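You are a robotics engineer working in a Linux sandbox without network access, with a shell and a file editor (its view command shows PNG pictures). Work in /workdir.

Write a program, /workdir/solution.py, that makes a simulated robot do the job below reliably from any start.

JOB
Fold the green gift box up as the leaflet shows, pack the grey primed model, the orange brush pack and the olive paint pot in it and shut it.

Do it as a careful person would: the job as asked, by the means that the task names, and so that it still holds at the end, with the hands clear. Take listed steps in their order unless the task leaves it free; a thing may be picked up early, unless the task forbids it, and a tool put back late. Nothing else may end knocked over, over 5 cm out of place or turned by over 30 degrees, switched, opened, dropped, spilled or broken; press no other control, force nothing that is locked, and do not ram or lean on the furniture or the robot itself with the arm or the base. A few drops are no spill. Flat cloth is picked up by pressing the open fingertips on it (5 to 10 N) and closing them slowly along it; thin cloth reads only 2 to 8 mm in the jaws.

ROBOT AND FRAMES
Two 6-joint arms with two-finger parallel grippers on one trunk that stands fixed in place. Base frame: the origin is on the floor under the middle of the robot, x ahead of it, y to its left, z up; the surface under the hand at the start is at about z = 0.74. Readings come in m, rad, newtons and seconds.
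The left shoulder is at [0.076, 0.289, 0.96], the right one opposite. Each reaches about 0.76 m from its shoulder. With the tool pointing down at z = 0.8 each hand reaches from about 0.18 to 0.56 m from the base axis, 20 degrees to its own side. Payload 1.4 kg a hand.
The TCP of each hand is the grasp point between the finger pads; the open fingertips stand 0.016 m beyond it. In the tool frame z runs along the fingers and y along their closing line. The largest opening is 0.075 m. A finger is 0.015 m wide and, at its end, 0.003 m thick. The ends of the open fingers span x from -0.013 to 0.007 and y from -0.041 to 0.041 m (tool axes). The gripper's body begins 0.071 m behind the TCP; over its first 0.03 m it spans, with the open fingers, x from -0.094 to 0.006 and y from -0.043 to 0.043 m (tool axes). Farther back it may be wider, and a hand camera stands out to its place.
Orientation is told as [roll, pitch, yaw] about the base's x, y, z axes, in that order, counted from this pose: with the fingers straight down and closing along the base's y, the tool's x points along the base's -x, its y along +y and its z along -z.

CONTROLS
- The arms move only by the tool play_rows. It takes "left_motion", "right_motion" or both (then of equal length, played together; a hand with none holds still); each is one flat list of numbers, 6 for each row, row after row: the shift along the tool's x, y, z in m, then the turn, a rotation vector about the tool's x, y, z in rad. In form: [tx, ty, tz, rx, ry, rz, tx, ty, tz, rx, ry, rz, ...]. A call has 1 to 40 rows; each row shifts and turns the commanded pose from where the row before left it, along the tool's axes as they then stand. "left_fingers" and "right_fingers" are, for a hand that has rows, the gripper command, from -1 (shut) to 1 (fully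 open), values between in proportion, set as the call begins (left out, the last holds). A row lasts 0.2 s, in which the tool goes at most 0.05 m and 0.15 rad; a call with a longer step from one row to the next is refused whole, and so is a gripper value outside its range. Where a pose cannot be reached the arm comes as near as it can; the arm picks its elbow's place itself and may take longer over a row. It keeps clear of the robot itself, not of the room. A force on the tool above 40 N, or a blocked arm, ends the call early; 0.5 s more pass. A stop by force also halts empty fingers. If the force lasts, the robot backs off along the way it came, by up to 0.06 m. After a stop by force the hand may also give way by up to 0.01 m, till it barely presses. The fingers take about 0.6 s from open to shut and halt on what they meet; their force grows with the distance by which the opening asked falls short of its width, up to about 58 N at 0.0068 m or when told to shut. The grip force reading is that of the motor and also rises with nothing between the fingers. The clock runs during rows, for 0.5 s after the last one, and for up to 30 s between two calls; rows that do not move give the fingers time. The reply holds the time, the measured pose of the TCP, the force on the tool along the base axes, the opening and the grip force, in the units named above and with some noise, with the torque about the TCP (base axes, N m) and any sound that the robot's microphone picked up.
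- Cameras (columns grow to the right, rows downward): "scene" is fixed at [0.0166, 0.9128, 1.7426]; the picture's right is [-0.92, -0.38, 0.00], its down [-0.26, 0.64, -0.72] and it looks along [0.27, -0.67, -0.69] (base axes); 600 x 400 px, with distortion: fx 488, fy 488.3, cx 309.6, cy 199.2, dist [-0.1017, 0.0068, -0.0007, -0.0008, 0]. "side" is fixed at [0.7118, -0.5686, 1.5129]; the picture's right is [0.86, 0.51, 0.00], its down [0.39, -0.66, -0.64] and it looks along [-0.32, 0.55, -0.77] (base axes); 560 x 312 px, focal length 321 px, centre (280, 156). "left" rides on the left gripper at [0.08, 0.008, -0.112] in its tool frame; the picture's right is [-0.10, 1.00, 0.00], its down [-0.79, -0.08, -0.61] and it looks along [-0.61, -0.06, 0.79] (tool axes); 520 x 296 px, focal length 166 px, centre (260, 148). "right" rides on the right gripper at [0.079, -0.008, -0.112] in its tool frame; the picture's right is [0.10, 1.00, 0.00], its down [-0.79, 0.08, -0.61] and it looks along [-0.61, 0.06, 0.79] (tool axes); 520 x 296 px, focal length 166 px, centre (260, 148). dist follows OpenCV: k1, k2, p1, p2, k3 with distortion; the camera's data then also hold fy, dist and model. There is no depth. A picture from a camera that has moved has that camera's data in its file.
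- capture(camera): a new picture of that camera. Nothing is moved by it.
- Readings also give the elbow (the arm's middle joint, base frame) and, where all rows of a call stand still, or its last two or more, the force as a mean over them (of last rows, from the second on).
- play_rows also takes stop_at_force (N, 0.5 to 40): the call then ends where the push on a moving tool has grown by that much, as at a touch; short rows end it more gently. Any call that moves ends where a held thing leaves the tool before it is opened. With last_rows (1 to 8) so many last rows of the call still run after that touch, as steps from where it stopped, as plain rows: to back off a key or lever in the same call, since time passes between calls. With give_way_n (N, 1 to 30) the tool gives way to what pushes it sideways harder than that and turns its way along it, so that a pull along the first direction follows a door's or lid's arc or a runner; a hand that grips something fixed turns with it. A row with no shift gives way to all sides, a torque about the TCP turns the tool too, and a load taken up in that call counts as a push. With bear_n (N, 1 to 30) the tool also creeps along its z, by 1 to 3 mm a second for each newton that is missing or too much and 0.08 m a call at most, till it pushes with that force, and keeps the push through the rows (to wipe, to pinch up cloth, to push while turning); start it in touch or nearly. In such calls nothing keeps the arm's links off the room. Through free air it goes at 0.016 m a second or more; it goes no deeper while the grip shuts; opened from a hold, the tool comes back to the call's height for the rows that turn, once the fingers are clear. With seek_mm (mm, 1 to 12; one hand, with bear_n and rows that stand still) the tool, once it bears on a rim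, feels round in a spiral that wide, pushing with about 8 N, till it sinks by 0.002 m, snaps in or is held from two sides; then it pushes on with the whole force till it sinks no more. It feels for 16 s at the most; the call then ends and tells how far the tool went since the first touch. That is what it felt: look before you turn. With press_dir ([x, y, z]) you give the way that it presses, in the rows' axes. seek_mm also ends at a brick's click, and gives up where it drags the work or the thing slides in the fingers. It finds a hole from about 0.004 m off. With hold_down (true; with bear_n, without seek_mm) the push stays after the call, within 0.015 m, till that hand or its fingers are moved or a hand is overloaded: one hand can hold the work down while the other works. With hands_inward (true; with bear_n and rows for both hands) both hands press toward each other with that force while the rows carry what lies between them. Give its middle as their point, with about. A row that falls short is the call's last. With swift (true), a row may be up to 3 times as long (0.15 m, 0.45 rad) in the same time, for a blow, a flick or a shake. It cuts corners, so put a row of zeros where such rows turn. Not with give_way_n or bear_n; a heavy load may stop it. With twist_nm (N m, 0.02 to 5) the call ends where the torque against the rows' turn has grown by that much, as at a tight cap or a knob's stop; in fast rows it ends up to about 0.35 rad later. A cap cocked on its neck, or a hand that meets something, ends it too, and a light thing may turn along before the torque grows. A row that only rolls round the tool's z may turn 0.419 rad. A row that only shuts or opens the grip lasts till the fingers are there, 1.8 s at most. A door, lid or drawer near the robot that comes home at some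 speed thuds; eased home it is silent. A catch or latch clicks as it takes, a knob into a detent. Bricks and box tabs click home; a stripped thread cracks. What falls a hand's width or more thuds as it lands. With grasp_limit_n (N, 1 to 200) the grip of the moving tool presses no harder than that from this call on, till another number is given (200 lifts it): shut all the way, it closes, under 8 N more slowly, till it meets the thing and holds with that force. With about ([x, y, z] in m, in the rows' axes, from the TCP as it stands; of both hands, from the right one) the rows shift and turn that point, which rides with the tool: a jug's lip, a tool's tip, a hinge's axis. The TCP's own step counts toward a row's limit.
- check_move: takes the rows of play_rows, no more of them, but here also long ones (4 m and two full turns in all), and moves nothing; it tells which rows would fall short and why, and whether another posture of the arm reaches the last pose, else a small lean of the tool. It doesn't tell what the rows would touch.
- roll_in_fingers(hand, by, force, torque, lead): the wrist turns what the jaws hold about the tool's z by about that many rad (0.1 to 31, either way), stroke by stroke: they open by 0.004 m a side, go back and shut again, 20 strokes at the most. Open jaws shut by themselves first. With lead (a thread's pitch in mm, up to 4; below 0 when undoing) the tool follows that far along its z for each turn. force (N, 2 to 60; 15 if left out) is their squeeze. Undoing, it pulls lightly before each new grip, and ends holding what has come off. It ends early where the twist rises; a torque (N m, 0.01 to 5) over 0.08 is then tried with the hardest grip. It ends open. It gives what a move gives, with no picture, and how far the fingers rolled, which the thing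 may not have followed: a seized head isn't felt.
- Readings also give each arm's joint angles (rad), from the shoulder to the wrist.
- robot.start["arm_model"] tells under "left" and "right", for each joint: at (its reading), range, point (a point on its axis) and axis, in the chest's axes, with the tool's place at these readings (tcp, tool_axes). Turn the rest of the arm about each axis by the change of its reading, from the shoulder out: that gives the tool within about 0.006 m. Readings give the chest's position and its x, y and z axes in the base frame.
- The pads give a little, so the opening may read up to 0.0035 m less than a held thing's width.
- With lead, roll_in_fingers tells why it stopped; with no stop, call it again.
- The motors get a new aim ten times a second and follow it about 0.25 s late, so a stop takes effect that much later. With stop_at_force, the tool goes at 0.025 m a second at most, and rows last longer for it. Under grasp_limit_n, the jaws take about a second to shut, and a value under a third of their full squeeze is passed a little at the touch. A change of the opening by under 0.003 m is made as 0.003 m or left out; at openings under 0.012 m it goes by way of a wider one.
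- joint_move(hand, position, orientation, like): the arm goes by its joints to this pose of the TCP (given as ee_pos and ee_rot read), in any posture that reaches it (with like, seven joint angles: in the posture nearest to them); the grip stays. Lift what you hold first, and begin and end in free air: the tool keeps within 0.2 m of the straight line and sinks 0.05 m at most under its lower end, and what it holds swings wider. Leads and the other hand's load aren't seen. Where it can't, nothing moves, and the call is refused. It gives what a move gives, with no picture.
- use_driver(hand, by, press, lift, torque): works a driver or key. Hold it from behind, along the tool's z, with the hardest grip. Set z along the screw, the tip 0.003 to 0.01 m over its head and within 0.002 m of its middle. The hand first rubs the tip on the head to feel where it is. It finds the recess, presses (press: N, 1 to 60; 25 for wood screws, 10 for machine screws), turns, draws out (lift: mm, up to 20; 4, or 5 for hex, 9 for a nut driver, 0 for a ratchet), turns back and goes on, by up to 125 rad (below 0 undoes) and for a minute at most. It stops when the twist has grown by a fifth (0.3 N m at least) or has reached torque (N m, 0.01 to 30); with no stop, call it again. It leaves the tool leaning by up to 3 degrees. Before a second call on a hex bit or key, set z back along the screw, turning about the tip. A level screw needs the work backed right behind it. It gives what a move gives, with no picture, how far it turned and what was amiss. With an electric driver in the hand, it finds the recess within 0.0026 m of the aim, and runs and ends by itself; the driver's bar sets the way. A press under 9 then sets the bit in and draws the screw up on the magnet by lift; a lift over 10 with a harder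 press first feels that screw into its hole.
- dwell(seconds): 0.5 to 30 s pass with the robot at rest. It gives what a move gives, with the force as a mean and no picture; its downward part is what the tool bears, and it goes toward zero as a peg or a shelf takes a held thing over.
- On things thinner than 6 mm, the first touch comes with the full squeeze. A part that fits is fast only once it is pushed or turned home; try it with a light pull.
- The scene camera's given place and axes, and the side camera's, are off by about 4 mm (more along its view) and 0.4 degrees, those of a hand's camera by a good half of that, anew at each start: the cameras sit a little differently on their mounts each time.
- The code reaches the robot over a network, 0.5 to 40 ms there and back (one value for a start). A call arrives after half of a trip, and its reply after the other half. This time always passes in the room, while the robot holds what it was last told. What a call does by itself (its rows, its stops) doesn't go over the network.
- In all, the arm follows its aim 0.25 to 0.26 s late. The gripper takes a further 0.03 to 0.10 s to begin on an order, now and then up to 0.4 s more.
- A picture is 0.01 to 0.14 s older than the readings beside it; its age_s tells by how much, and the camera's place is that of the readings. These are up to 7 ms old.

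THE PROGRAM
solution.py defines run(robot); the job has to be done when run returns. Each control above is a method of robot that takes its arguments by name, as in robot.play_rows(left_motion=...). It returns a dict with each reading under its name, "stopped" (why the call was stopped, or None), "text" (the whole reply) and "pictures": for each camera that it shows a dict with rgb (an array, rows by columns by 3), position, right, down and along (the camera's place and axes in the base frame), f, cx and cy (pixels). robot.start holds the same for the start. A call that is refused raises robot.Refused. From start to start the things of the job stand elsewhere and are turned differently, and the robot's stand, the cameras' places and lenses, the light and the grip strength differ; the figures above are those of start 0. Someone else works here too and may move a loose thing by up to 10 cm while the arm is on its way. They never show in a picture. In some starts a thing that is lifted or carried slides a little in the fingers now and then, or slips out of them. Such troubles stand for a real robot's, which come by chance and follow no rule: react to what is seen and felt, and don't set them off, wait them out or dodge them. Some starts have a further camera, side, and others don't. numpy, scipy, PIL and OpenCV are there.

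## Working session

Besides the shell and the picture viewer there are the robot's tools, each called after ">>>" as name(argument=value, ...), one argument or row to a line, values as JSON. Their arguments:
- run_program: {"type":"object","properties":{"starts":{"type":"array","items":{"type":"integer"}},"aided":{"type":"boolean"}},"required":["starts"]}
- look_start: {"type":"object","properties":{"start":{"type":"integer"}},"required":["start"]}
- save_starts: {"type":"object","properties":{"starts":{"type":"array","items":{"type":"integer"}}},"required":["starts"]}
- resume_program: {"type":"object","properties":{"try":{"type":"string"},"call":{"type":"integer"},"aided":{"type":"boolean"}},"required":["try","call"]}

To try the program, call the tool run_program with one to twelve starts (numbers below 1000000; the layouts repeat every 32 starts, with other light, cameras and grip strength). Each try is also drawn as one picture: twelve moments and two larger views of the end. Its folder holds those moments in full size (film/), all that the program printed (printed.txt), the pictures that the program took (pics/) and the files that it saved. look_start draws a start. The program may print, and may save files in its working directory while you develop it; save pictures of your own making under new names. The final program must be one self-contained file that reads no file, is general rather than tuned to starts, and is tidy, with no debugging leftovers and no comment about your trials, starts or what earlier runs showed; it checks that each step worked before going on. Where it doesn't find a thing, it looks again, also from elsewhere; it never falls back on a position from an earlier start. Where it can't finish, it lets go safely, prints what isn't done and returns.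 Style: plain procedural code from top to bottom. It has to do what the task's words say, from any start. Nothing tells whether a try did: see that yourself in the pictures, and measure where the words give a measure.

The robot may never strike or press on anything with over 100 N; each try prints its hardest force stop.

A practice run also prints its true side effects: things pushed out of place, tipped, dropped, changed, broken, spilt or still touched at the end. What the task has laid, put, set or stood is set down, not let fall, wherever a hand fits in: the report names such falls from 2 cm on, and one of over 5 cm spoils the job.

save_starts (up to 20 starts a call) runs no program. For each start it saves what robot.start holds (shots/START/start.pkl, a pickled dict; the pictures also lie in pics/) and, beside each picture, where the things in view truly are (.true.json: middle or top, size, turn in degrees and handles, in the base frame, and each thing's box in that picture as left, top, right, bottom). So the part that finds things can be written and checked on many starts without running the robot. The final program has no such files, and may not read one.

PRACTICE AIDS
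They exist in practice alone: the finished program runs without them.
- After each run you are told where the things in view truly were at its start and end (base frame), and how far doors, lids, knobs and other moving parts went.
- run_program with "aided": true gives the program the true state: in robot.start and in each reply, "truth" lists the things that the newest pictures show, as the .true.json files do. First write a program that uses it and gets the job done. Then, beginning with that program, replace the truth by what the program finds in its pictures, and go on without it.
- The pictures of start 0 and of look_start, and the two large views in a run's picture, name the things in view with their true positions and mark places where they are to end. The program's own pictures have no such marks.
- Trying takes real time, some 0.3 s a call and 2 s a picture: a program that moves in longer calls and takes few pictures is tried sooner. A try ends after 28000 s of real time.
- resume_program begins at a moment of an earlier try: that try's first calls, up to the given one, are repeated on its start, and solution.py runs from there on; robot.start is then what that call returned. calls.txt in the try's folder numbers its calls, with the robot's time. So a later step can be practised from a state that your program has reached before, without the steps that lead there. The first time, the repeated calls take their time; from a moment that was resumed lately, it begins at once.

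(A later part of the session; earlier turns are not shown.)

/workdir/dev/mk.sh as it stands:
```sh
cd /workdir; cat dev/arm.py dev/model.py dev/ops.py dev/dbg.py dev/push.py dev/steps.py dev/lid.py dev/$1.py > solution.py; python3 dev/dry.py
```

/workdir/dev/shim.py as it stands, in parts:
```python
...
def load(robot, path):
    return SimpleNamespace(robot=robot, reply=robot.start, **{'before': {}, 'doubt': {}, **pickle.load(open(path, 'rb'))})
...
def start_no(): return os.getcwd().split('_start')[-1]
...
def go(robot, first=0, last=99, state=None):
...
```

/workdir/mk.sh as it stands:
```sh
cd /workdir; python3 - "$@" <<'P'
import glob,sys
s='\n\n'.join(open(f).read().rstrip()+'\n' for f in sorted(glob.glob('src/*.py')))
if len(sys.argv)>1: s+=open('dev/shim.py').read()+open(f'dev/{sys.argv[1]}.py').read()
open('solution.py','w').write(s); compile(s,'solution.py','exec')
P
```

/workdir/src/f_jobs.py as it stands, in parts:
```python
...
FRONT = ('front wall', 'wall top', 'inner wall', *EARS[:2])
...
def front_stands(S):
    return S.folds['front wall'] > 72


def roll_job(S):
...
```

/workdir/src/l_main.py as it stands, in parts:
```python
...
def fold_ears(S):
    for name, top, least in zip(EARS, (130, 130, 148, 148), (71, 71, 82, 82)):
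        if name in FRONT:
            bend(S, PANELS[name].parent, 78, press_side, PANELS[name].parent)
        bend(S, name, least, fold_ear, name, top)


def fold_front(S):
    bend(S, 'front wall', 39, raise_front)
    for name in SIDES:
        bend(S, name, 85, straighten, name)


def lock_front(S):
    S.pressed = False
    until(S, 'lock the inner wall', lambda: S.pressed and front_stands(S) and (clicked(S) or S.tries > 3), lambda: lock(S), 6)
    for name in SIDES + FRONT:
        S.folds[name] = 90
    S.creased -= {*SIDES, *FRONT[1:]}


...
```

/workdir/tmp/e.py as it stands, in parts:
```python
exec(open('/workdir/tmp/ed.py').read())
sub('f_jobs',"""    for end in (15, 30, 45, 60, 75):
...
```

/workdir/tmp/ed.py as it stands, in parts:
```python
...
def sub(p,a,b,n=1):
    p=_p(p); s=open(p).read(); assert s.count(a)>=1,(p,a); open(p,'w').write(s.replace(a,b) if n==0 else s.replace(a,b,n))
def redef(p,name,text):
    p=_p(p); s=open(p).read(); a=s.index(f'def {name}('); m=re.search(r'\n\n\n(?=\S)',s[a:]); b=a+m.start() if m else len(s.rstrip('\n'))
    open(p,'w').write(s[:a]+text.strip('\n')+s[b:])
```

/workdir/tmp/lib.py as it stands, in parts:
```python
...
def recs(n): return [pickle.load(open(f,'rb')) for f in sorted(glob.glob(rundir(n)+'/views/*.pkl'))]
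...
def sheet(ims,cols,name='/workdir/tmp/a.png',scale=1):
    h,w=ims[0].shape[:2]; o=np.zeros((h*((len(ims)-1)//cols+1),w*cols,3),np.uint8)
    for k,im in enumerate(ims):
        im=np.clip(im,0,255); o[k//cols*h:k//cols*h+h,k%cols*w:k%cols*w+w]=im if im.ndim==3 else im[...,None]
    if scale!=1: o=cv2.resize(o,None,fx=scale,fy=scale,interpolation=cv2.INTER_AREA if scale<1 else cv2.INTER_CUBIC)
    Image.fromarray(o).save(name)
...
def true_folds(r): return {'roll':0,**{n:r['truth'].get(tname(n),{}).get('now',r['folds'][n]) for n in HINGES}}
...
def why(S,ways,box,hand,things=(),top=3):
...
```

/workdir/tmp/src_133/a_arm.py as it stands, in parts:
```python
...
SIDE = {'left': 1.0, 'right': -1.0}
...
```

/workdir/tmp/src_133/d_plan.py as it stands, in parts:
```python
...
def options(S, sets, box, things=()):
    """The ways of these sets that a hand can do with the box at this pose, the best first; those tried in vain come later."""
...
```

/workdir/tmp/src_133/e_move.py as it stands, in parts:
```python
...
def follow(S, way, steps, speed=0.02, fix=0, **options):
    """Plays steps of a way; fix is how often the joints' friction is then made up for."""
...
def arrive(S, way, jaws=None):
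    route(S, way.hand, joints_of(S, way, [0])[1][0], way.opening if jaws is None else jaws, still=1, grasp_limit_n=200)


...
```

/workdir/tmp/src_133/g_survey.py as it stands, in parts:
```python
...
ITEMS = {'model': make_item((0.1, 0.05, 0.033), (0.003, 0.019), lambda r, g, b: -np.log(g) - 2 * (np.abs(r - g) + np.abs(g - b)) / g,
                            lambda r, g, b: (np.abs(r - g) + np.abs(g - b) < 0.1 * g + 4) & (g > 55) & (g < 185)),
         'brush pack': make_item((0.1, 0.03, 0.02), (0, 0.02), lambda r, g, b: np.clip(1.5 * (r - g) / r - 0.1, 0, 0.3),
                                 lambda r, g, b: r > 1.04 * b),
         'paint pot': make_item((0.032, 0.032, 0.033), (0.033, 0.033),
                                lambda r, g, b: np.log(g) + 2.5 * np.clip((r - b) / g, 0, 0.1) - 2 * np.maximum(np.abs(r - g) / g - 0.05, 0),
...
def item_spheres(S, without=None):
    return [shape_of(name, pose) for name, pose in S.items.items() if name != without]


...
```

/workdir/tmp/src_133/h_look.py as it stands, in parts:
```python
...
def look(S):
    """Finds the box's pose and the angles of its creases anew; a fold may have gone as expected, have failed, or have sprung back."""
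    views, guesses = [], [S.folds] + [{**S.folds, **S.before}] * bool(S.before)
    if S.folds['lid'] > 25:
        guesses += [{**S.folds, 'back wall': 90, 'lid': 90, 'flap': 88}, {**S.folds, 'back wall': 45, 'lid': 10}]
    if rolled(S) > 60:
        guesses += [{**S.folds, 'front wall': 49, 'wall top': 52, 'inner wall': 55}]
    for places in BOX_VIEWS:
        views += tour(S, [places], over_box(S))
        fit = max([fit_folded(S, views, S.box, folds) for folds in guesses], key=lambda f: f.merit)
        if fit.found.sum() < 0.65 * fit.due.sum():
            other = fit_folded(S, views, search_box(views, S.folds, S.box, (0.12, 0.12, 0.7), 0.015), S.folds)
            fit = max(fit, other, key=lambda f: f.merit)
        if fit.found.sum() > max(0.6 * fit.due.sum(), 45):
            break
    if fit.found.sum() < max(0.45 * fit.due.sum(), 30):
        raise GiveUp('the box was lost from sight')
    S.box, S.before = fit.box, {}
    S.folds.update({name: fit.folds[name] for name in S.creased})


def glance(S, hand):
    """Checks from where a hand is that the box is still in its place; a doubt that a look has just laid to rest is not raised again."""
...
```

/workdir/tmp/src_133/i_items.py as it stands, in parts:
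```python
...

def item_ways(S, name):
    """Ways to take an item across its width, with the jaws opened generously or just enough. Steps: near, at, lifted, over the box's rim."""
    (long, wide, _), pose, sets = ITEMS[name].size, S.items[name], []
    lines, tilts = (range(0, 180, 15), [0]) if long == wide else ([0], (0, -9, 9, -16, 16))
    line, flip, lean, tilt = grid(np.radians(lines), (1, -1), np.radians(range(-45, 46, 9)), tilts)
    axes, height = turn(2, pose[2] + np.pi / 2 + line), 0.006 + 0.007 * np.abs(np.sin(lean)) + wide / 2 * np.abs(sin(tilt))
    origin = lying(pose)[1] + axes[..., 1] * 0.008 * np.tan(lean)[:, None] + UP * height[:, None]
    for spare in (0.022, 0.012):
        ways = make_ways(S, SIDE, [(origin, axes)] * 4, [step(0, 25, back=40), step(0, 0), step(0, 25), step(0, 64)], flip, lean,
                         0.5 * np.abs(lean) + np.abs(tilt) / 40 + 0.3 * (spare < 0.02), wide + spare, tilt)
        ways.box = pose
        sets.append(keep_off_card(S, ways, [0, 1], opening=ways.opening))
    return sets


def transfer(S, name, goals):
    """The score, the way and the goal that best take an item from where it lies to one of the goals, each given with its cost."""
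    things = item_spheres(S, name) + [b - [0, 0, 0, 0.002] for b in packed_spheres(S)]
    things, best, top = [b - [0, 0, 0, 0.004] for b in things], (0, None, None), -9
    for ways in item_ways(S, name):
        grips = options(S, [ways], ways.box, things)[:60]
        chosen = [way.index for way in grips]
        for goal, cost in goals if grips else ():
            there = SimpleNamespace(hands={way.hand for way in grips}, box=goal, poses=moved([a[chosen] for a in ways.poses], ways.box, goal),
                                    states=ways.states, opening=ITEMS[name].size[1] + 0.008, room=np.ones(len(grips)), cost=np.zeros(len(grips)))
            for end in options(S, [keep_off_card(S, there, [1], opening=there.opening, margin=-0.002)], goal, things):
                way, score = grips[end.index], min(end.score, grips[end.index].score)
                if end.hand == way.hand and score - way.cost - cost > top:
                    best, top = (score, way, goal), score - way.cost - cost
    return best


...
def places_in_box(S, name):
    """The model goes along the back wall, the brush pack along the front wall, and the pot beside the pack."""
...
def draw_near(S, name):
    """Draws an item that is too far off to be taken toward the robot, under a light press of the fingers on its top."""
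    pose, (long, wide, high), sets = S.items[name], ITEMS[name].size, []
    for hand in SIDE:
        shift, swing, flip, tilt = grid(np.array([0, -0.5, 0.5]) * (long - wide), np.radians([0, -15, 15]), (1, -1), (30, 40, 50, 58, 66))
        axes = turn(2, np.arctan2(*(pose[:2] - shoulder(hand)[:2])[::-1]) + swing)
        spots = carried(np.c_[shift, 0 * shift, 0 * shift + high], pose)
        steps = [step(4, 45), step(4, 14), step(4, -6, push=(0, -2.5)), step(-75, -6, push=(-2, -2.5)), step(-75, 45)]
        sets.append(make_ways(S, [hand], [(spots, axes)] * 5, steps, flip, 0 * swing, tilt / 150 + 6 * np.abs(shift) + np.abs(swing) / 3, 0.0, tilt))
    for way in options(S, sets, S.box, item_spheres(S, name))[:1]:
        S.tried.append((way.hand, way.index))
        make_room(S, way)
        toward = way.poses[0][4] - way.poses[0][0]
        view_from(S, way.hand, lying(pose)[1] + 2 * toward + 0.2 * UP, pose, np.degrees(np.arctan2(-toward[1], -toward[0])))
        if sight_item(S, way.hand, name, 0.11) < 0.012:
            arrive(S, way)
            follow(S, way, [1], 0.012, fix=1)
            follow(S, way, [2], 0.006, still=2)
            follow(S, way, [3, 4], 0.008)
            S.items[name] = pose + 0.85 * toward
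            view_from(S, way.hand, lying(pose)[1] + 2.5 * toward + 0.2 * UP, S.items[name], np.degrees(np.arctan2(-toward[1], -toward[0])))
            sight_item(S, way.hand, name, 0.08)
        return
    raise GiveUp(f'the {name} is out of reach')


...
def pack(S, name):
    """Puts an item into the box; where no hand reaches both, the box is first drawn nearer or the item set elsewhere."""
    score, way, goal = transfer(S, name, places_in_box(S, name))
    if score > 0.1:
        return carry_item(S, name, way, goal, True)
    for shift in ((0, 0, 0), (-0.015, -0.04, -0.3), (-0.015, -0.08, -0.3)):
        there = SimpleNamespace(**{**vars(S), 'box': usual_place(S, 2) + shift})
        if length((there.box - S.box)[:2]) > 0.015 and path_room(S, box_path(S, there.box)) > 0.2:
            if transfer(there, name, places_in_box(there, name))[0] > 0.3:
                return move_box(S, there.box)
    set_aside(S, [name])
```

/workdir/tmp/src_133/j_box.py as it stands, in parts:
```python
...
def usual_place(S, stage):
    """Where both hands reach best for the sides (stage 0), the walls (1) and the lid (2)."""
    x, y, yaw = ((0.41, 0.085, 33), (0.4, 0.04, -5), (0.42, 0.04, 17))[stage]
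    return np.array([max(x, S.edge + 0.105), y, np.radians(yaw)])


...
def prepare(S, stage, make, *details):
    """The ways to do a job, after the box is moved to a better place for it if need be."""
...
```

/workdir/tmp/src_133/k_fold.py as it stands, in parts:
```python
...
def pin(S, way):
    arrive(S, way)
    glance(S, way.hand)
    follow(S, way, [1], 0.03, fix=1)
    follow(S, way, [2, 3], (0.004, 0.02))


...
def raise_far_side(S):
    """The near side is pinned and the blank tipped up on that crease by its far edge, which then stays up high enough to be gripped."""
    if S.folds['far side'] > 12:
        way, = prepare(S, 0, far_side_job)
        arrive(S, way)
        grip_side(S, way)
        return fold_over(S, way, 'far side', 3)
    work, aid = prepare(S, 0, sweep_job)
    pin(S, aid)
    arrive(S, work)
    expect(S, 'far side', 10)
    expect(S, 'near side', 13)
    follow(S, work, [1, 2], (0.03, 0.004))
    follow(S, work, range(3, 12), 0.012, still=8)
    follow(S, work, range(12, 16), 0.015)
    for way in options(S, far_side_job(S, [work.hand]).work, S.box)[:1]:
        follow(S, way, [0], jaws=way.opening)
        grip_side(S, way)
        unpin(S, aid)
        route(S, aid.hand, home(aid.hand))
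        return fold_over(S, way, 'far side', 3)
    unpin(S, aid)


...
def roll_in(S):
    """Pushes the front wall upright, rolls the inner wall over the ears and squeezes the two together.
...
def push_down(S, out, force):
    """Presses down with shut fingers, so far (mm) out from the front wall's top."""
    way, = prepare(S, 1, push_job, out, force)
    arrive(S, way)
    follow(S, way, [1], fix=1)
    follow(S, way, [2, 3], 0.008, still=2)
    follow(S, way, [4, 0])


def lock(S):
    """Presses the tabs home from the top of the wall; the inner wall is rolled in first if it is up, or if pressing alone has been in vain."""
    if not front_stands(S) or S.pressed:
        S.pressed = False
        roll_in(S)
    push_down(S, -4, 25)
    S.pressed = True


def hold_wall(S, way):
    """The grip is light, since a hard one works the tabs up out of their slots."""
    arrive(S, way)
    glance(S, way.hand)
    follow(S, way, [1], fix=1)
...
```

```bash
cd /workdir; cat > tmp/t2.py <<'E'
exec(open('/workdir/tmp/lib.py').read())
R=[r for r in recs('133_start167') if 840<r['reply']['time']<960]
for r in R: print(round(r['reply']['time']),r['hand'],r['truth']['box']['centre'],{k:round(v) for k,v in true_folds(r).items() if k in FRONT or 'front ear' in k})
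sheet([r['shot']['pictures'][r['hand']]['rgb'] for r in R[-4:]],2,scale=0.8)
S=SimpleNamespace(**pickle.load(open(f'/workdir/runs/133_start167/stage6.pkl','rb'))); S.tried=[]
t=roll_job(S)
for h in SIDE: why(S,t.work[0],S.box,h,item_spheres(S))
W=options(S,t.work,S.box,item_spheres(S)); print([(w.hand[0],w.index,round(w.score,2)) for w in W][:20])
A=options(S,t.aid,S.box,item_spheres(S)); print([(w.hand[0],w.index,round(w.score,2)) for w in A][:20])
E
python3 tmp/t2.py; ls runs/133_start167/film; sed -n 360,392p runs/133_start167/calls.txt | cut -c1-160
```

```text
845 left [0.411, 0.058, 0.742] {'far front ear': 85, 'near front ear': 87, 'front wall': 50, 'wall top': 4, 'inner wall': 7}
849 right [0.411, 0.058, 0.742] {'far front ear': 85, 'near front ear': 87, 'front wall': 50, 'wall top': 4, 'inner wall': 7}
884 left [0.411, 0.058, 0.742] {'far front ear': 85, 'near front ear': 87, 'front wall': 50, 'wall top': 4, 'inner wall': 7}
953 left [0.41, 0.155, 0.742] {'far front ear': 77, 'near front ear': 77, 'front wall': 14, 'wall top': 2, 'inner wall': 2}
958 right [0.41, 0.155, 0.742] {'far front ear': 77, 'near front ear': 77, 'front wall': 14, 'wall top': 2, 'inner wall': 2}
  left 19 -0.12 {'joint': (-0.12, 0), 'lag': (0.4, 15)}
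  left 17 -0.82 {'joint': (-0.82, 1)}
  left 7 -0.82 {'joint': (-0.82, 1)}
  right 6 1.00 {}
  right 7 1.00 {}
  right 17 1.00 {}
[('r', np.int64(7), np.float64(0.8)), ('r', np.int64(17), np.float64(0.8)), ('r', np.int64(27), np.float64(0.8)), ('r', np.int64(6), np.float64(0.8)), ('r', np.int64(16), np.float64(0.8)), ('r', np.int64(26), np.float64(0.8)), ('r', np.int64(18), np.float64(0.28)), ('r', np.int64(8), np.float64(0.19)), ('r', np.int64(28), np.float64(0.1))]
[('l', np.int64(0), np.float64(0.8)), ('l', np.int64(10), np.float64(0.8)), ('l', np.int64(20), np.float64(0.8)), ('l', np.int64(30), np.float64(0.8)), ('l', np.int64(35), np.float64(0.8)), ('l', np.int64(40), np.float64(0.8)), ('l', np.int64(50), np.float64(0.8)), ('l', np.int64(60), np.float64(0.8)), ('l', np.int64(70), np.float64(0.8)), ('l', np.int64(75), np.float64(0.8)), ('l', np.int64(80), np.float64(0.8)), ('l', np.int64(90), np.float64(0.8)), ('l', np.int64(100), np.float64(0.8)), ('l', np.int64(115), np.float64(0.8)), ('l', np.int64(120), np.float64(0.8)), ('l', np.int64(130), np.float64(0.8)), ('l', np.int64(140), np.float64(0.8)), ('l', np.int64(150), np.float64(0.8)), ('l', np.int64(155), np.float64(0.8)), ('l', np.int64(160), np.float64(0.8))]
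00_0s.png
01_39s.png
02_98s.png
03_138s.png
04_201s.png
05_323s.png
06_472s.png
07_761s.png
08_933s.png
09_1107s.png
10_1396s.png
11_1610s.png
360 845.1 s capture
361 849.3 s play_rows
362 849.4 s capture
363 884.1 s play_rows
364 884.1 s capture
365 885.1 s play_rows
366 885.8 s play_rows
367 888.6 s play_rows
368 891.5 s play_rows
369 893.3 s play_rows
370 898.0 s play_rows
371 908.5 s dwell
372 910.3 s play_rows
373 911.8 s play_rows
374 916.5 s play_rows
375 918.0 s play_rows
376 919.8 s play_rows
377 922.1 s play_rows
378 925.6 s play_rows
379 927.8 s play_rows
380 929.1 s play_rows
381 930.4 s play_rows
382 932.5 s play_rows
383 936.5 s play_rows
384 942.6 s play_rows
385 943.5 s play_rows
386 944.2 s play_rows
387 947.8 s play_rows
388 949.7 s play_rows
389 952.7 s play_rows
390 952.7 s capture
391 956.1 s play_rows
392 957.7 s play_rows
```

```bash
cd /workdir; cat src/e_move.py; grep -n "^FRONT\|^EARS\|^SIDES\|^HINGES" src/*.py; cat tmp/ed.py
```

```text
# ---------------------------------------------------------------- moving

def rows_through(starts, goals, speed):
    """Rows that lead the commands of one or both arms through lists of joint angles; speed is in m a row."""
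    rows, now = {hand: [] for hand in goals}, dict(starts)
    for k, pace in enumerate(np.broadcast_to(speed, max(len(g) for g in goals.values()))):
        ends, count = {hand: g[min(k, len(g) - 1)] for hand, g in goals.items()}, 1
        for hand, end in ends.items():
            p, R = forward(hand, np.linspace(now[hand], end, 9))
            shifts, turns = length(np.diff(p, axis=0)), Rotation.from_matrix(inverse(R[:-1]) @ R[1:]).magnitude()
            count = max(count, 8 * shifts.max() / pace, 8 * turns.max() / 0.14)
        for hand, end in ends.items():
            p, R = forward(hand, np.linspace(now[hand], end, int(np.ceil(count)) + 1))
            rows[hand] += np.c_[apply(inverse(R[:-1]), np.diff(p, axis=0)), Rotation.from_matrix(inverse(R[:-1]) @ R[1:]).as_rotvec()].tolist()
            now[hand] = end
    return rows


def play(S, goals, speed=0.02, still=0, jaws=None, **options):
    """Moves one or both arms through lists of joint angles, with the jaws set to this opening as they begin."""
    rows = {hand: r + [[0.0] * 6] * still for hand, r in rows_through(S.command, goals, speed).items()}
    for hand in goals:
        S.command[hand] = goals[hand][-1]
        if jaws is not None:
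            options[hand + '_fingers'] = float(np.clip(jaws / 0.0375 - 1, -1, 1))
    for k in range(0, len(rows[hand]), 40):
        S.reply = S.robot.play_rows(**{h + '_motion': sum(r[k:k + 40], []) for h, r in rows.items()}, **options)
        S.sounds += str(S.reply.get('heard', ''))
        trouble = S.reply['stopped'] or next((f'{key}: {value}' for key, value in S.reply.items() if 'out of reach' in key), None)
        if trouble:
            S.adrift.update(SIDE)
            raise Miss(trouble)


def settle(S):
    """After a stop, makes each arm's command known again, by a move of its joints to where it stands."""
    for hand in sorted(S.adrift):
        p, R = read_pose(S, hand)
        yaw, pitch, roll = Rotation.from_matrix(R @ DOWNWARD).as_euler('ZYX')
        S.command[hand] = read_joints(S, hand)
        try:
            S.reply = S.robot.joint_move(hand=hand, position=p.tolist(), orientation=[roll, pitch, yaw], like=S.reply[hand + '_joint angles'])
            S.adrift.remove(hand)
        except S.robot.Refused:
            continue


def wait(S, seconds):
    S.reply = S.robot.dwell(seconds=seconds)


def arm_now(S, hand):
    return balls(hand, np.array([S.command[hand], read_joints(S, hand) + S.offset[hand]]), width(S, hand)).reshape(-1, 4)


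def obstacles(S, hand):
    return np.concatenate([spheres(standing(card_points(S.box, S.folds)), 0.004), arm_now(S, OTHER[hand]) + [0, 0, 0, 0.012], *item_spheres(S)])


def air(S, hand, q, opening, things):
    """How much free air there is round a hand at these joint angles."""
    b = balls(hand, q + S.offset[hand], opening)
    return np.min([gap(b, things), wall_gap(S, b), body_gap(hand, b) + 0.005, (b[..., 2] - b[..., 3]).min(-1) - TABLE - 0.01], 0)


def route(S, hand, goal, jaws=None, load=NOTHING, **options):
    """Moves a hand through free air to these joint angles, round the card, the things and the other arm.

    The jaws open at once, but close only at the end of the way; load is a held thing in the tool frame."""
    things, start, opening, random = obstacles(S, hand), S.command[hand], max(width(S, hand), jaws or 0), np.random.default_rng(0)

    def cost(vias):
        knots = np.r_[[start], vias, [goal]]
        path = np.concatenate([np.linspace(a, b, int(np.abs(b - a).max() / 0.06) + 2) for a, b in zip(knots, knots[1:])])
        room, (tcp, R) = air(S, hand, path, opening, things), forward(hand, path + S.offset[hand])
        if len(load):
            b = np.dstack([tcp[:, None] + load[:, :3] @ inverse(R), np.tile(load[:, 3], (len(path), 1))])
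            room = np.minimum(room, np.minimum(gap(b, things), wall_gap(S, b))) + 0.015
        need = np.min([0.03 + 0 * room, room[0] + 0.2 * length(tcp - tcp[0]), room[-1] + 0.2 * length(tcp - tcp[-1])], 0)
        lack = np.maximum(need - room, 0)
        return (lack ** 2).sum() * 4000 + length(np.diff(knots, axis=0)).sum() + 100 * np.maximum(0.04 - joint_room(vias), 0).sum(), lack.max()

    def shifted(q, back, rise):
        p, R = forward(hand, q)
        other = backward(hand, p - back * R[:, 2] + max(TABLE + rise - p[2], 0) * UP, R)
        return other if joint_room(other) > 0.04 else q

    ends = [(0, 0), (0.04, 0), (0, 0.09), (0, 0.14), (0.08, 0.2)]
    best = min([np.array([shifted(start, *a), shifted(goal, *b)]) for a in ends for b in ends], key=lambda vias: cost(vias)[0])
    least = cost(best)
    for k in range(300):
        if least[1] < 0.004:
            break
        trial = best + random.normal(0, (0.12 if len(load) else 0.35) * 0.994 ** k, (2, 6)) * (random.random((2, 6)) < 0.4)
        outcome = cost(trial)
        if outcome[0] < least[0]:
            best, least = trial, outcome
    if jaws is not None and jaws < width(S, hand) - 0.003:
        play(S, {hand: best}, 0.045)
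        best, options['still'] = [], 3
    play(S, {hand: [*best, goal]}, 0.02 if len(load) else 0.045, jaws=jaws, **options)


def home(hand):
    return backward(hand, np.array([0.27, 0.42 * SIDE[hand], 1.0]), turn(1, -0.25) @ DOWNWARD)


def camera_joints(S, hand, eye, target, heading):
    """Joint angles that put a hand's camera at eye, with target in the clear part of its picture; heading is where the picture's foot points."""
    ahead = (target - eye) / length(target - eye)[..., None]
    across = np.cross(ahead, -turn(2, heading)[..., 0])
    across /= length(across)[..., None]
    R = np.stack([np.cross(across, ahead), across, ahead], -1) @ turn(1, 0.42)
    return backward(hand, eye - R @ S.mount[hand][0], R) - S.offset[hand]


def view_from(S, hand, eye, target, heading):
    """A list with a view of the table at target from as near to this place and heading (degrees) as is free; empty if nothing near is."""
    changes = np.stack(grid(np.arange(-0.2, 0.11, 0.04), np.arange(-0.36, 0.37, 0.04), (-0.04, 0, 0.04), (0, -20, 20, -40, 40)), 1)
    changes = changes[np.argsort(length(changes * [1, 1, 1.2, 0.003]))]
    q = camera_joints(S, hand, eye + changes[:, :3], np.r_[target[:2], TABLE], np.radians(heading + changes[:, 3]))
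    q = q[joint_room(q) > 0.1][:200]
    free = q[air(S, hand, q, 0.0, obstacles(S, hand)) > 0.035]
    if len(free):
        route(S, hand, free[0], 0.0, still=2, grasp_limit_n=200)
    return [take_view(S, hand) for _ in free[:1]]


def joints_of(S, way, steps):
    """The joint readings and commands for these steps of a way, where the box, or the item that the way is for, now stands."""
    return aim(S, way.hand, *[a[list(steps)] for a in moved(way.poses, way.box, S.box if way.at is None else way.at)])


def within_lag(hand, place, command):
    """The command, drawn so near to the joints' place that the arm does not count as blocked."""
    lag = length(forward(hand, command)[0] - forward(hand, place)[0])
    return place + (command - place) / max(lag / 0.096, 1)


def follow(S, way, steps, speed=0.02, fix=0, **options):
    """Plays steps of a way; fix is how often the joints' friction is then made up for."""
    rest, command = joints_of(S, way, steps)
    play(S, {way.hand: command}, speed, **options)
    for _ in range(fix):
        now = read_joints(S, way.hand)
        play(S, {way.hand: [within_lag(way.hand, now, S.command[way.hand] + 0.7 * (rest[-1] - now))]}, speed)


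def together(S, parts, speed=0.015, **options):
    """Plays steps of two ways at once; parts has each way with its steps."""
    play(S, {way.hand: joints_of(S, way, steps)[1] for way, steps in parts}, speed, **options)


def steer(S, parts, speed=0.008):
    """Like together, but after each move the hands make up for how far they have fallen short, and keep that up from then on."""
    short = {way.hand: 0 for way, _ in parts}
    for k in np.repeat(range(len(parts[0][1])), 2):
        aims = [(way, *np.ravel(joints_of(S, way, [steps[k]])).reshape(2, 6)) for way, steps in parts]
        play(S, {way.hand: [within_lag(way.hand, rest - short[way.hand], command + way.extra)] for way, rest, command in aims}, speed, still=1)
        for way, rest, _ in aims:
            short[way.hand] = rest - read_joints(S, way.hand)
            way.extra += 0.6 * short[way.hand]
            way.extra /= max(1, length(forward(way.hand, rest + way.extra)[0] - forward(way.hand, rest)[0]) / 0.035)


def make_room(S, way):
    """Sends the other hand away if it is near where this way leads."""
    other = OTHER[way.hand]
    if gap(way.shape.reshape(-1, 4), arm_now(S, other)) < 0.05:
        route(S, other, home(other))


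def arrive(S, way, jaws=None):
    route(S, way.hand, joints_of(S, way, [0])[1][0], way.opening if jaws is None else jaws, still=1, grasp_limit_n=200)


def withdraw(S, hand):
    p, R = forward(hand, S.command[hand])
    back = backward(hand, p - 0.05 * R[:, 2] + 0.01 * UP, R)
    if p[2] < TABLE + 0.2 and joint_room(back) > 0.03:
        play(S, {hand: [back]}, 0.015)
    route(S, hand, home(hand))


def let_go(S):
    """After a mishap: takes the load off both hands, opens them a little and draws them back."""
    for attempt in range(5):
        try:
            settle(S)
            for hand in SIDE:
                if attempt == 0:
                    play(S, {hand: [read_joints(S, hand)]}, 0.02, 3, min(width(S, hand) + 0.016, 0.075), grasp_limit_n=200)
            for hand in list(SIDE)[::(-1) ** attempt]:
                withdraw(S, hand)
            if not S.adrift:
                return
        except Miss:
            continue
src/b_card.py:47:HINGES = list(PANELS)[1:]
src/f_jobs.py:3:SIDES = ('far side', 'near side')
src/f_jobs.py:4:EARS = ('far front ear', 'near front ear', 'far back ear', 'near back ear')
src/f_jobs.py:5:FRONT = ('front wall', 'wall top', 'inner wall', *EARS[:2])
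import re
def _p(p): return p if '/' in p else '/workdir/src/'+p.replace('.py','')+'.py'
def sub(p,a,b,n=1):
    p=_p(p); s=open(p).read(); assert s.count(a)>=1,(p,a); open(p,'w').write(s.replace(a,b) if n==0 else s.replace(a,b,n))
def redef(p,name,text):
    p=_p(p); s=open(p).read(); a=s.index(f'def {name}('); m=re.search(r'\n\n\n(?=\S)',s[a:]); b=a+m.start() if m else len(s.rstrip('\n'))
    open(p,'w').write(s[:a]+text.strip('\n')+s[b:])
```

```bash
cd /workdir; cat > tmp/e1.py <<'E'
exec(open('/workdir/tmp/ed.py').read())
sub('i_items','''def transfer(S, name, goals):''','''def grips_of(S, ways, things):
    """The best of these ways that a hand can take; where they are few, it may come nearer to low things than it otherwise does."""
    for nearer in (0, 0.01, 0.02):
        grips = options(supposed(S, low=S.low + nearer), [ways], ways.box, things)[:60]
        for way in grips:
            way.cost += 40 * nearer
        if any(way.score > 0.3 for way in grips):
            break
    return grips


def transfer(S, name, goals):''')
sub('i_items','''        grips = options(S, [ways], ways.box, things)[:60]
''','''        grips = grips_of(S, ways, things)
''')
sub('i_items','''def item_ways(S, name):''','''def supposed(S, **changes):
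    return SimpleNamespace(**{**vars(S), **changes})


def item_ways(S, name):''')
sub('i_items',"there = SimpleNamespace(**{**vars(S), 'box': usual_place(S, 2) + shift})","there = supposed(S, box=usual_place(S, 2) + shift)")
sub('i_items','''np.radians([0, -15, 15]), (1, -1), (30, 40, 50, 58, 66))''','''swings, (1, -1), (30, 40, 50, 58, 66))''')
sub('i_items','''    pose, (long, wide, high), sets = S.items[name], ITEMS[name].size, []
    for hand in SIDE:''','''    pose, (long, wide, high), swings, sets = S.items[name], ITEMS[name].size, np.radians([0, -15, 15, -40, 40]), []
    for hand in SIDE:''')
sub('i_items','''np.abs(swing) / 3, 0.0, tilt))
''','''np.abs(swing) / 3, 0.0, tilt))
        sets[-1].room = (pose[0] - 0.075 * axes[:, 0, 0] - S.edge - 0.035) / 0.02
''')
sub('i_items','''toward the robot, under a light press of the fingers on its top."""''','''toward the robot, but not to the table's edge, under a light press on its top."""''')
sub('k_fold','''    pin(S, aid)
    arrive(S, work)
    follow(S, work, [1, 2])
    follow(S, work, range(3, 9), 0.01)''','''    pin(S, aid)
    arrive(S, work)
    glance(S, work.hand)
    follow(S, work, [1, 2])
    follow(S, work, range(3, 9), 0.01)''')
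sub('k_fold','''    way, = prepare(S, 1, push_job, out, force)
    arrive(S, way)
''','''    way, = prepare(S, 1, push_job, out, force)
    arrive(S, way)
    glance(S, way.hand)
''')
sub('h_look','''        guesses += [{**S.folds, 'front wall': 49, 'wall top': 52, 'inner wall': 55}]
''','''        guesses += [{**S.folds, 'front wall': 49, 'wall top': 52, 'inner wall': 55}]
    if 'front wall' in S.before:
        guesses += [{**S.folds, 'front wall': 18, 'wall top': 3, 'inner wall': 3}]
''')
redef('k_fold','lock','@@')
sub('k_fold','@@\n\n\n','')
sub('l_main','''def lock_front(S):''','''def lock(S):
    """Presses the tabs home from the top of the wall; the inner wall is rolled in first if it is up, or if pressing alone has been in vain."""
    if S.folds['front wall'] < 30:
        fold_ears(S)
        fold_front(S)
    if not front_stands(S) or S.pressed:
        S.pressed = False
        roll_in(S)
    push_down(S, -4, 25)
    S.pressed = True


def lock_front(S):''')
E
python3 tmp/e1.py; cat > tmp/t2.py <<'E'
exec(open('/workdir/tmp/lib.py').read())
S=SimpleNamespace(**pickle.load(open(f'/workdir/runs/133_start179/end.pkl','rb'))); name='model'; S.tried=[]
for p in ([0.417,-0.443,-1.514],[0.431,-0.451,-1.643],[0.44,-0.451,-1.584],[0.42,-0.55,-1.57],[0.40,-0.53,-1.57]):
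    S.items[name]=np.array(p); t=time.time(); s,w,g=transfer(S,name,places_in_box(S,name))
    print(p, 'box',round(s,2), w and (w.index,w.opening,round(w.cost,2)), round(time.time()-t,1))
E
export OMP_NUM_THREADS=1 OPENBLAS_NUM_THREADS=1; python3 tmp/t2.py; awk 'length>150{print FILENAME": "FNR}' src/*.py; ls runs/133_start167/*.pkl | tr '\n' ' '
cat > dev/r5.py <<'E'
def run(robot):
    n = start_no()
    if n == '179': go(robot, 9, 9)
    else: go(robot, 6, 7)
E
./mk.sh r5
```

```text
[0.417, -0.443, -1.514] box 0.8 (np.int64(24), 0.062, np.float64(0.39)) 0.1
[0.431, -0.451, -1.643] box 0.6 (np.int64(17), 0.062, np.float64(0.74)) 0.2
[0.44, -0.451, -1.584] box 0.4 (np.int64(29), 0.062, np.float64(1.15)) 0.2
[0.42, -0.55, -1.57] box 0.8 (np.int64(24), 0.062, np.float64(0.39)) 0.1
[0.4, -0.53, -1.57] box 0.8 (np.int64(10), 0.07200000000000001, np.float64(0.12)) 0.2
runs/133_start167/end.pkl runs/133_start167/s0002.pkl runs/133_start167/s0026.pkl runs/133_start167/s0087.pkl runs/133_start167/s0144.pkl runs/133_start167/s0170.pkl runs/133_start167/s0192.pkl runs/133_start167/s0210.pkl runs/133_start167/s0227.pkl runs/133_start167/s0262.pkl runs/133_start167/s0283.pkl runs/133_start167/s0304.pkl runs/133_start167/s0325.pkl runs/133_start167/s0351.pkl runs/133_start167/s0362.pkl runs/133_start167/stage0.pkl runs/133_start167/stage1.pkl runs/133_start167/stage2.pkl runs/133_start167/stage3.pkl runs/133_start167/stage4.pkl runs/133_start167/stage5.pkl runs/133_start167/stage6.pkl 
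```

```bash
cd /workdir; python3 - <<'E'
exec(open('/workdir/tmp/ed.py').read())
sub('h_look',"    if 'front wall' in S.before:\n","    if 'front wall' in S.creased and 'back wall' not in S.creased:\n")
E
./mk.sh r5
```

```text
(no output)
```

>>> resume_program(
  try="133_start167",
  call=362,
  aided=true,
)

```text
start 167: the program ran to its end; ended at 1711 s after 277 calls; force stops 0; side effects: none; picture: runs/134_start167/film.png
truly, at the start (base frame, m): green gift box middle [0.38, 0.164, 0.741], turned 3.0 degrees; grey primed model middle [0.405, -0.061, 0.757], turned 141.0 degrees; green gift box inside top [0.38, 0.166, 0.743], turned 3.0 degrees; orange brush pack middle [0.253, -0.058, 0.75], turned 142.0 degrees; olive paint pot middle [0.504, -0.087, 0.756], turned 144.0 degrees; green gift box back wall middle [0.375, 0.266, 0.741], turned to -0.0 degrees (shut 90.0, open 0.0); green gift box left back ear middle [0.259, 0.259, 0.741], turned to 0.0 degrees (shut 90.0, open 0.0); green gift box left side middle [0.264, 0.158, 0.741], turned to 0.0 degrees (shut 90.0, open 0.0); green gift box right back ear middle [0.491, 0.271, 0.741], turned to 0.0 degrees (shut 90.0, open 0.0); green gift box right side middle [0.496, 0.17, 0.741], turned to 0.0 degrees (shut 90.0, open 0.0); green gift box lid middle [0.37, 0.361, 0.741], turned to 0.0 degrees (shut 90.0, open 0.0); green gift box inner wall middle [0.388, 0.008, 0.741], turned to 0.0 degrees (shut 90.0, open 0.0); green gift box front wall middle [0.385, 0.063, 0.741], turned to -0.0 degrees (shut 90.0, open 0.0); green gift box left lid wing middle [0.264, 0.359, 0.741], turned to 0.0 degrees (shut 90.0, open 0.0); green gift box wall top middle [0.387, 0.035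, 0.741], turned to -0.0 degrees (shut 90.0, open 0.0); green gift box right lid wing middle [0.475, 0.37, 0.741], turned to 0.0 degrees (shut 90.0, open 0.0)
truly, at the end (base frame, m): green gift box middle [0.397, -0.019, 0.741], turned 8.0 degrees; grey primed model middle [0.431, -0.26, 0.757], turned 121.0 degrees; green gift box inside top [0.397, -0.017, 0.743], turned 8.0 degrees; orange brush pack middle [0.297, -0.276, 0.75], turned 123.0 degrees; olive paint pot middle [0.546, -0.241, 0.756], turned 142.0 degrees; green gift box lid flap middle [0.365, 0.221, 0.874], turned to -0.7 degrees (shut 90.0, open 0.0); blue box lid middle [0.386, -0.495, 0.757], turned -90.0 degrees; green gift box left lid wing middle [0.269, 0.138, 0.819], turned to 1.2 degrees (shut 90.0, open 0.0); green gift box lid middle [0.374, 0.15, 0.817], turned to 0.5 degrees (shut 90.0, open 0.0); green gift box right lid wing middle [0.479, 0.167, 0.819], turned to 0.1 degrees (shut 90.0, open 0.0); green gift box left front ear middle [0.345, -0.1, 0.766], turned to 89.6 degrees (shut 90.0, open 0.0); green gift box wall top middle [0.407, -0.092, 0.791], turned to 86.6 degrees (shut 90.0, open 0.0); green gift box front wall middle [0.408, -0.095, 0.766], turned to 89.4 degrees (shut 90.0, open 0.0); green gift box inner wall middle [0.407, -0.088, 0.767], turned to 92.6 degrees (shut 90.0, open 0.0); green gift box left side middle [0.307, -0.031, 0.766], turned to 90.1 degrees (shut 90.0, open 0.0); green gift box right front ear middle [0.469, -0.083, 0.766], turned to 89.6 degrees (shut 90.0, open 0.0)
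truly, parts that move: green gift box back wall turns from 90 (shut) to 0 (open) degrees: -0 at the start, -2.8 to 38.5 on the way, 38.5 at the end; green gift box left back ear turns from 90 (shut) to 0 (open) degrees: 0 at the start, -40.7 to 148.4 on the way, 88.8 at the end; green gift box left side turns from 90 (shut) to 0 (open) degrees: 0 at the start, 0 to 151.2 on the way, 90.1 at the end; green gift box right back ear turns from 90 (shut) to 0 (open) degrees: 0 at the start, -25.7 to 147.5 on the way, 88.2 at the end; green gift box right side turns from 90 (shut) to 0 (open) degrees: 0 at the start, -0.1 to 146.9 on the way, 89.7 at the end; green gift box lid turns from 90 (shut) to 0 (open) degrees: 0 at the start, -0.5 to 10.7 on the way, 0.5 at the end; green gift box inner wall turns from 90 (shut) to 0 (open) degrees: 0 at the start, -3.5 to 110.9 on the way, 92.6 at the end; green gift box front wall turns from 90 (shut) to 0 (open) degrees: -0 at the start, -4.1 to 90.7 on the way, 89.4 at the end
done fold_back 277 box 0.374 -0.030 5 off [-22.7 -11.1  -2.8] NB=88 FB=89 FW=90 BW=38 LID=-0 FL=-1 wt87
```

>>> resume_program(
  try="133_start179",
  call=686,
  aided=true,
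)

```text
start 179: the program ran to its end; ended at 1765 s after 145 calls; force stops 0; side effects: none; picture: runs/135_start179/film.png
truly, at the start (base frame, m): green gift box middle [0.56, 0.18, 0.741], turned 29.0 degrees; grey primed model middle [0.653, -0.089, 0.757], turned 10.0 degrees; green gift box inside top [0.559, 0.181, 0.743], turned 29.0 degrees; orange brush pack middle [0.493, -0.15, 0.75], turned -174.0 degrees; olive paint pot middle [0.44, -0.091, 0.756], turned 146.0 degrees; green gift box left front ear middle [0.508, 0.034, 0.741], turned to -0.0 degrees (shut 90.0, open 0.0); green gift box left back ear middle [0.41, 0.212, 0.741], turned to 0.0 degrees (shut 90.0, open 0.0); green gift box left side middle [0.458, 0.124, 0.741], turned to 0.0 degrees (shut 90.0, open 0.0); green gift box left lid wing middle [0.371, 0.304, 0.741], turned to 0.0 degrees (shut 90.0, open 0.0); green gift box back wall middle [0.511, 0.269, 0.741], turned to -0.0 degrees (shut 90.0, open 0.0); green gift box lid middle [0.465, 0.353, 0.741], turned to -0.0 degrees (shut 90.0, open 0.0); green gift box wall top middle [0.622, 0.067, 0.741], turned to -0.0 degrees (shut 90.0, open 0.0); green gift box front wall middle [0.609, 0.091, 0.741], turned to -0.0 degrees (shut 90.0, open 0.0); green gift box inner wall middle [0.636, 0.043, 0.741], turned to -0.0 degrees (shut 90.0, open 0.0); green gift box lid flap middle [0.421, 0.433, 0.741], turned to 0.0 degrees (shut 90.0, open 0.0)
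truly, at the end (base frame, m): green gift box middle [0.459, 0.065, 0.741], turned -11.0 degrees; grey primed model middle [0.47, 0.098, 0.76], turned 78.0 degrees; green gift box inside top [0.459, 0.067, 0.743], turned -11.0 degrees; orange brush pack middle [0.437, 0.04, 0.753], turned 169.0 degrees; olive paint pot middle [0.509, 0.03, 0.759], turned -107.0 degrees; green gift box left lid wing middle [0.41, 0.266, 0.8], turned to 92.8 degrees (shut 90.0, open 0.0); green gift box lid flap middle [0.509, 0.322, 0.824], turned to 59.9 degrees (shut 90.0, open 0.0); green gift box lid middle [0.496, 0.252, 0.781], turned to -0.8 degrees (shut 90.0, open 0.0); green gift box left back ear middle [0.411, 0.151, 0.765], turned to 87.8 degrees (shut 90.0, open 0.0); blue box lid middle [0.586, -0.495, 0.757], turned -90.0 degrees; green gift box right lid wing middle [0.579, 0.233, 0.8], turned to 92.8 degrees (shut 90.0, open 0.0); green gift box back wall middle [0.478, 0.163, 0.75], turned to 19.7 degrees (shut 90.0, open 0.0); green gift box left side middle [0.37, 0.083, 0.766], turned to 91.4 degrees (shut 90.0, open 0.0)
truly, parts that move: green gift box left front ear turns from 90 (shut) to 0 (open) degrees: -0 at the start, -50.8 to 130.6 on the way, 89.6 at the end; green gift box left back ear turns from 90 (shut) to 0 (open) degrees: 0 at the start, -51.2 to 147.5 on the way, 87.8 at the end; green gift box left side turns from 90 (shut) to 0 (open) degrees: 0 at the start, 0 to 154.3 on the way, 91.4 at the end; green gift box left lid wing turns from 90 (shut) to 0 (open) degrees: 0 at the start, 0 to 154.9 on the way, 92.8 at the end; green gift box back wall turns from 90 (shut) to 0 (open) degrees: -0 at the start, -2.9 to 37.7 on the way, 19.7 at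 the end; green gift box lid turns from 90 (shut) to 0 (open) degrees: -0 at the start, -4.6 to 10.4 on the way, -0.8 at the end; green gift box wall top turns from 90 (shut) to 0 (open) degrees: -0 at the start, -2.1 to 90.6 on the way, 90.2 at the end; green gift box front wall turns from 90 (shut) to 0 (open) degrees: -0 at the start, -4 to 90.5 on the way, 89.4 at the end
done pack_items 145 box 0.458 0.057 -13 off [-0.9 -7.7 -1.6] NB=88 FB=88 FW=89 BW=21 LID=-3 NW=94 FWi=90(93) FL=63(60) wt90
```

```bash
cd /workdir; ls -d runs/13[4-9]*; grep -v '>>' runs/134_start167/log.txt | cut -c1-200; echo; grep -v '>>' runs/135_start179/log.txt | cut -c1-170 | head -30
```

```text
runs/134_start167
runs/135_start179
849s ## 6 lock_front call 0 real 0
849s lock
849s roll_in
849s   best_place 0.14 [ 0.4    0.04  -0.087]
849s   prepare r27:0.80 l88:0.14
884s   glance 121/134 [ 1.  -2.1 -0.1]
892s   glance 132/149 [-2.4 -3.9 -0.4]
933s push_down -4 25
937s   prepare l0:0.80
943s !! Miss the box is not where it was ['glance:1318']
943s let_go
959s   look box 0.389 0.099 2 off [-16.8 -11.2  -2.5] NS=90 FS=86 NF=88 FF=84 NB=86 FB=86 FW=31(47) WT=47(5) IW=-10(6) wt5
959s lock
959s roll_in
959s   best_place 0.14 [ 0.4    0.04  -0.087]
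959s   prepare r27:0.41 l88:0.14
994s   glance 120/135 [ 1.6 -0.6 -0. ]
1001s   glance 110/138 [ 0.3 -2.4 -0.7]
1044s push_down -4 25
1048s   prepare l1:0.80
1054s !! Miss the box is not where it was ['glance:1318']
1054s let_go
1072s   look box 0.387 0.149 4 off [-14.5 -11.9  -3. ] NS=89 FS=85 NF=88(86) FF=84 NB=86 FB=86 FW=36(48) WT=39(5) IW=-5(6) wt5
1072s lock
1072s roll_in
1072s   best_place 0.14 [ 0.4    0.04  -0.087]
1072s move_box [ 0.4    0.04  -0.087]
1109s   glance 100/123 [-0.6  0.8  0.2]
1127s   look box 0.400 0.043 -4 off [-20.1 -12.   -2.4] NS=90 FS=84 NF=88 FF=83 NB=86 FB=87 FW=49 WT=4 IW=5 wt5
1127s   best_place 0.14 [ 0.4    0.04  -0.087]
1127s   prepare r26:0.80 l88:0.14
1162s   glance 121/134 [ 0.8 -1.7 -0.1]
1169s   glance 129/138 [-0.4 -2.6 -0.5]
1211s push_down -4 25
1215s   prepare l2:0.80
1220s !! Miss the box is not where it was ['glance:1318']
1220s let_go
1239s   look box 0.401 0.100 1 off [-16.7 -11.9  -2.7] NS=89 FS=83 NF=88(85) FF=82 NB=86 FB=86 FW=34(47) WT=38(5) IW=-4(6) wt5
1239s lock
1239s roll_in
1239s   best_place 0.14 [ 0.4    0.04  -0.087]
1239s move_box [ 0.4    0.04  -0.087]
1273s   glance 124/138 [-0.1  2.8 -0.4]
1289s   look box 0.401 0.045 -4 off [-20.  -11.6  -2.4] NS=90 FS=82 NF=87 FF=81 NB=87 FB=89 FW=48 WT=4 IW=5 wt5
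1289s   best_place 0.14 [ 0.4    0.04  -0.087]
1289s   prepare r26:0.80 l88:0.14
1323s   glance 119/134 [ 1.6 -1.6 -0.1]
1330s   glance 131/142 [ 0.  -2.8 -0.5]
1372s push_down -4 25
1376s   prepare l3:0.80
1382s !! Miss the box is not where it was ['glance:1318']
1382s let_go
1400s   look box 0.399 0.103 1 off [-16.3 -13.   -3. ] NS=88 FS=81 NF=86 FF=80 NB=86 FB=85 FW=43(47) WT=37(5) IW=-21(6) wt5
1400s lock
1400s roll_in
1400s   best_place 0.23 [ 0.37  -0.02   0.033]
1400s move_box [ 0.37  -0.02   0.033]
1437s   glance 125/142 [-0.2  0.6  0.3]
1454s   look box 0.369 -0.019 2 off [-23.  -11.6  -2.9] NS=89 FS=81 NF=87 FF=79 NB=86 FB=86 FW=45 WT=34(5) IW=-22(6) wt5
1454s   best_place 0.26 [0.355 0.    0.033]
1487s   prepare r25:0.29 l93:0.60
1490s   glance 99/134 [ 0.7  0.8 -0.1]
1498s   glance 122/135 [ 3.4 -0.4 -0.3]
1554s push_down -4 25
1554s   best_place 0.80 [ 0.4    0.04  -0.087]
1554s move_box [ 0.4    0.04  -0.087]
1560s !! Miss right hand out of reach, approached as far as the arm can: row 1 (row 1: the arm can't take that pose from this posture; short by 0.0 m and 0.175 rad) ['move_box:1704', 'drag:1691', 'hol
1560s let_go
1579s   look box 0.375 -0.028 5 off [-22.8 -11.6  -2.2] NS=91 FS=90 NF=90 FF=90 NB=86 FB=87 FW=90 WT=90(81) IW=90(98) wt81
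1579s lock
1579s push_down -4 25
1579s   prepare r4:0.69
1587s   glance 67/89 [-4.9 -2.7 -0.4]
1601s   look box 0.375 -0.028 5 off [-23.1 -11.7  -2.2] NS=91 FS=90 NF=91 FF=90 NB=86 FB=87 FW=90 WT=54(87) IW=58(92) wt87
1601s ## 7 fold_back call 234 real 1492
1601s raise_back
1607s   prepare l10:0.80 r26:0.70
1611s !! Miss the box is not where it was ['glance:1318']
1611s let_go
1630s   look box 0.375 -0.028 5 off [-23.  -12.   -2.2] NB=86 FB=87 FW=91 wt87
1630s raise_back
1634s   prepare l0:0.53 r6:0.80
1639s   glance 152/179 [ 1.4  0.2 -0.3]
1702s   look box 0.374 -0.030 5 off [-22.7 -11.1  -2.8] NB=88 FB=89 FW=90 BW=38 LID=-0 FL=-1 wt87
1702s let_go

1517s ## 9 pack_items call 0 real 0
1517s lock
1517s push_down -4 25
1517s   best_place 0.80 [ 0.455  0.06  -0.207]
1517s move_box [ 0.455  0.06  -0.207]
1520s   glance 108/143 [-0.7 -1.2 -0.3]
1535s   look box 0.458 0.057 -13 off [-0.8 -8.1 -1.6] NB=86 FB=88 FW=90 BW=21 LID=-2 NW=93 FWi=92 FL=61 wt80
1540s   prepare l2:0.80
1543s   glance 52/76 [-1.  -2.8  0.2]
1558s   look box 0.458 0.057 -13 off [-1.2 -8.2 -1.6] NB=87 FB=88 FW=91 BW=21 LID=-2 NW=94 FWi=91 FL=61 wt90
1558s carry_item model [ 0.448  0.091 -0.219] True
1567s   sight_item 14 [ 0.424 -0.451 -1.438]
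1568s   sight_item 16 [ 0.432 -0.449 -1.595]
1577s   look box 0.458 0.057 -13 off [-1.2 -7.8 -1.5] NB=87 FB=88 FW=91 BW=20 LID=-2 NW=93 FWi=92 FL=61 wt90
1577s carry_item model [ 0.448  0.091 -0.219] True
1587s   sight_item 2 [ 0.433 -0.449 -1.572]
1588s   sight_item 14 [ 0.428 -0.451 -1.735]
1598s   look box 0.458 0.056 -13 off [-1.2 -8.7 -1.6] NB=87 FB=88 FW=90 BW=20 LID=-2 NW=93 FWi=91 FL=61 wt90
1598s carry_item model [ 0.448  0.09  -0.219] True
1606s   sight_item 11 [ 0.432 -0.451 -1.601]
1608s   sight_item 21 [ 0.428 -0.449 -1.27 ]
1618s   look box 0.458 0.057 -13 off [-1.4 -8.2 -1.6] NB=87 FB=87 FW=91 BW=20 LID=-2 NW=93 FWi=92 FL=61 wt90
1618s carry_item model [ 0.448  0.091 -0.22 ] True
1626s   sight_item 21 [ 0.432 -0.451 -1.597]
1635s   look box 0.458 0.057 -12 off [-1.4 -8.  -1.5] NB=87 FB=88 FW=90 BW=20 LID=-2 NW=94 FWi=91 FL=61 wt90
1635s carry_item model [ 0.448  0.091 -0.218] True
1644s   sight_item 15 [ 0.422 -0.45  -1.492]
1646s   sight_item 7 [ 0.425 -0.451 -1.413]
1664s   glance 154/212 [-1.2  1.2  0.2]
1671s   sight_item 11 [ 0.456  0.095 -0.175]
```

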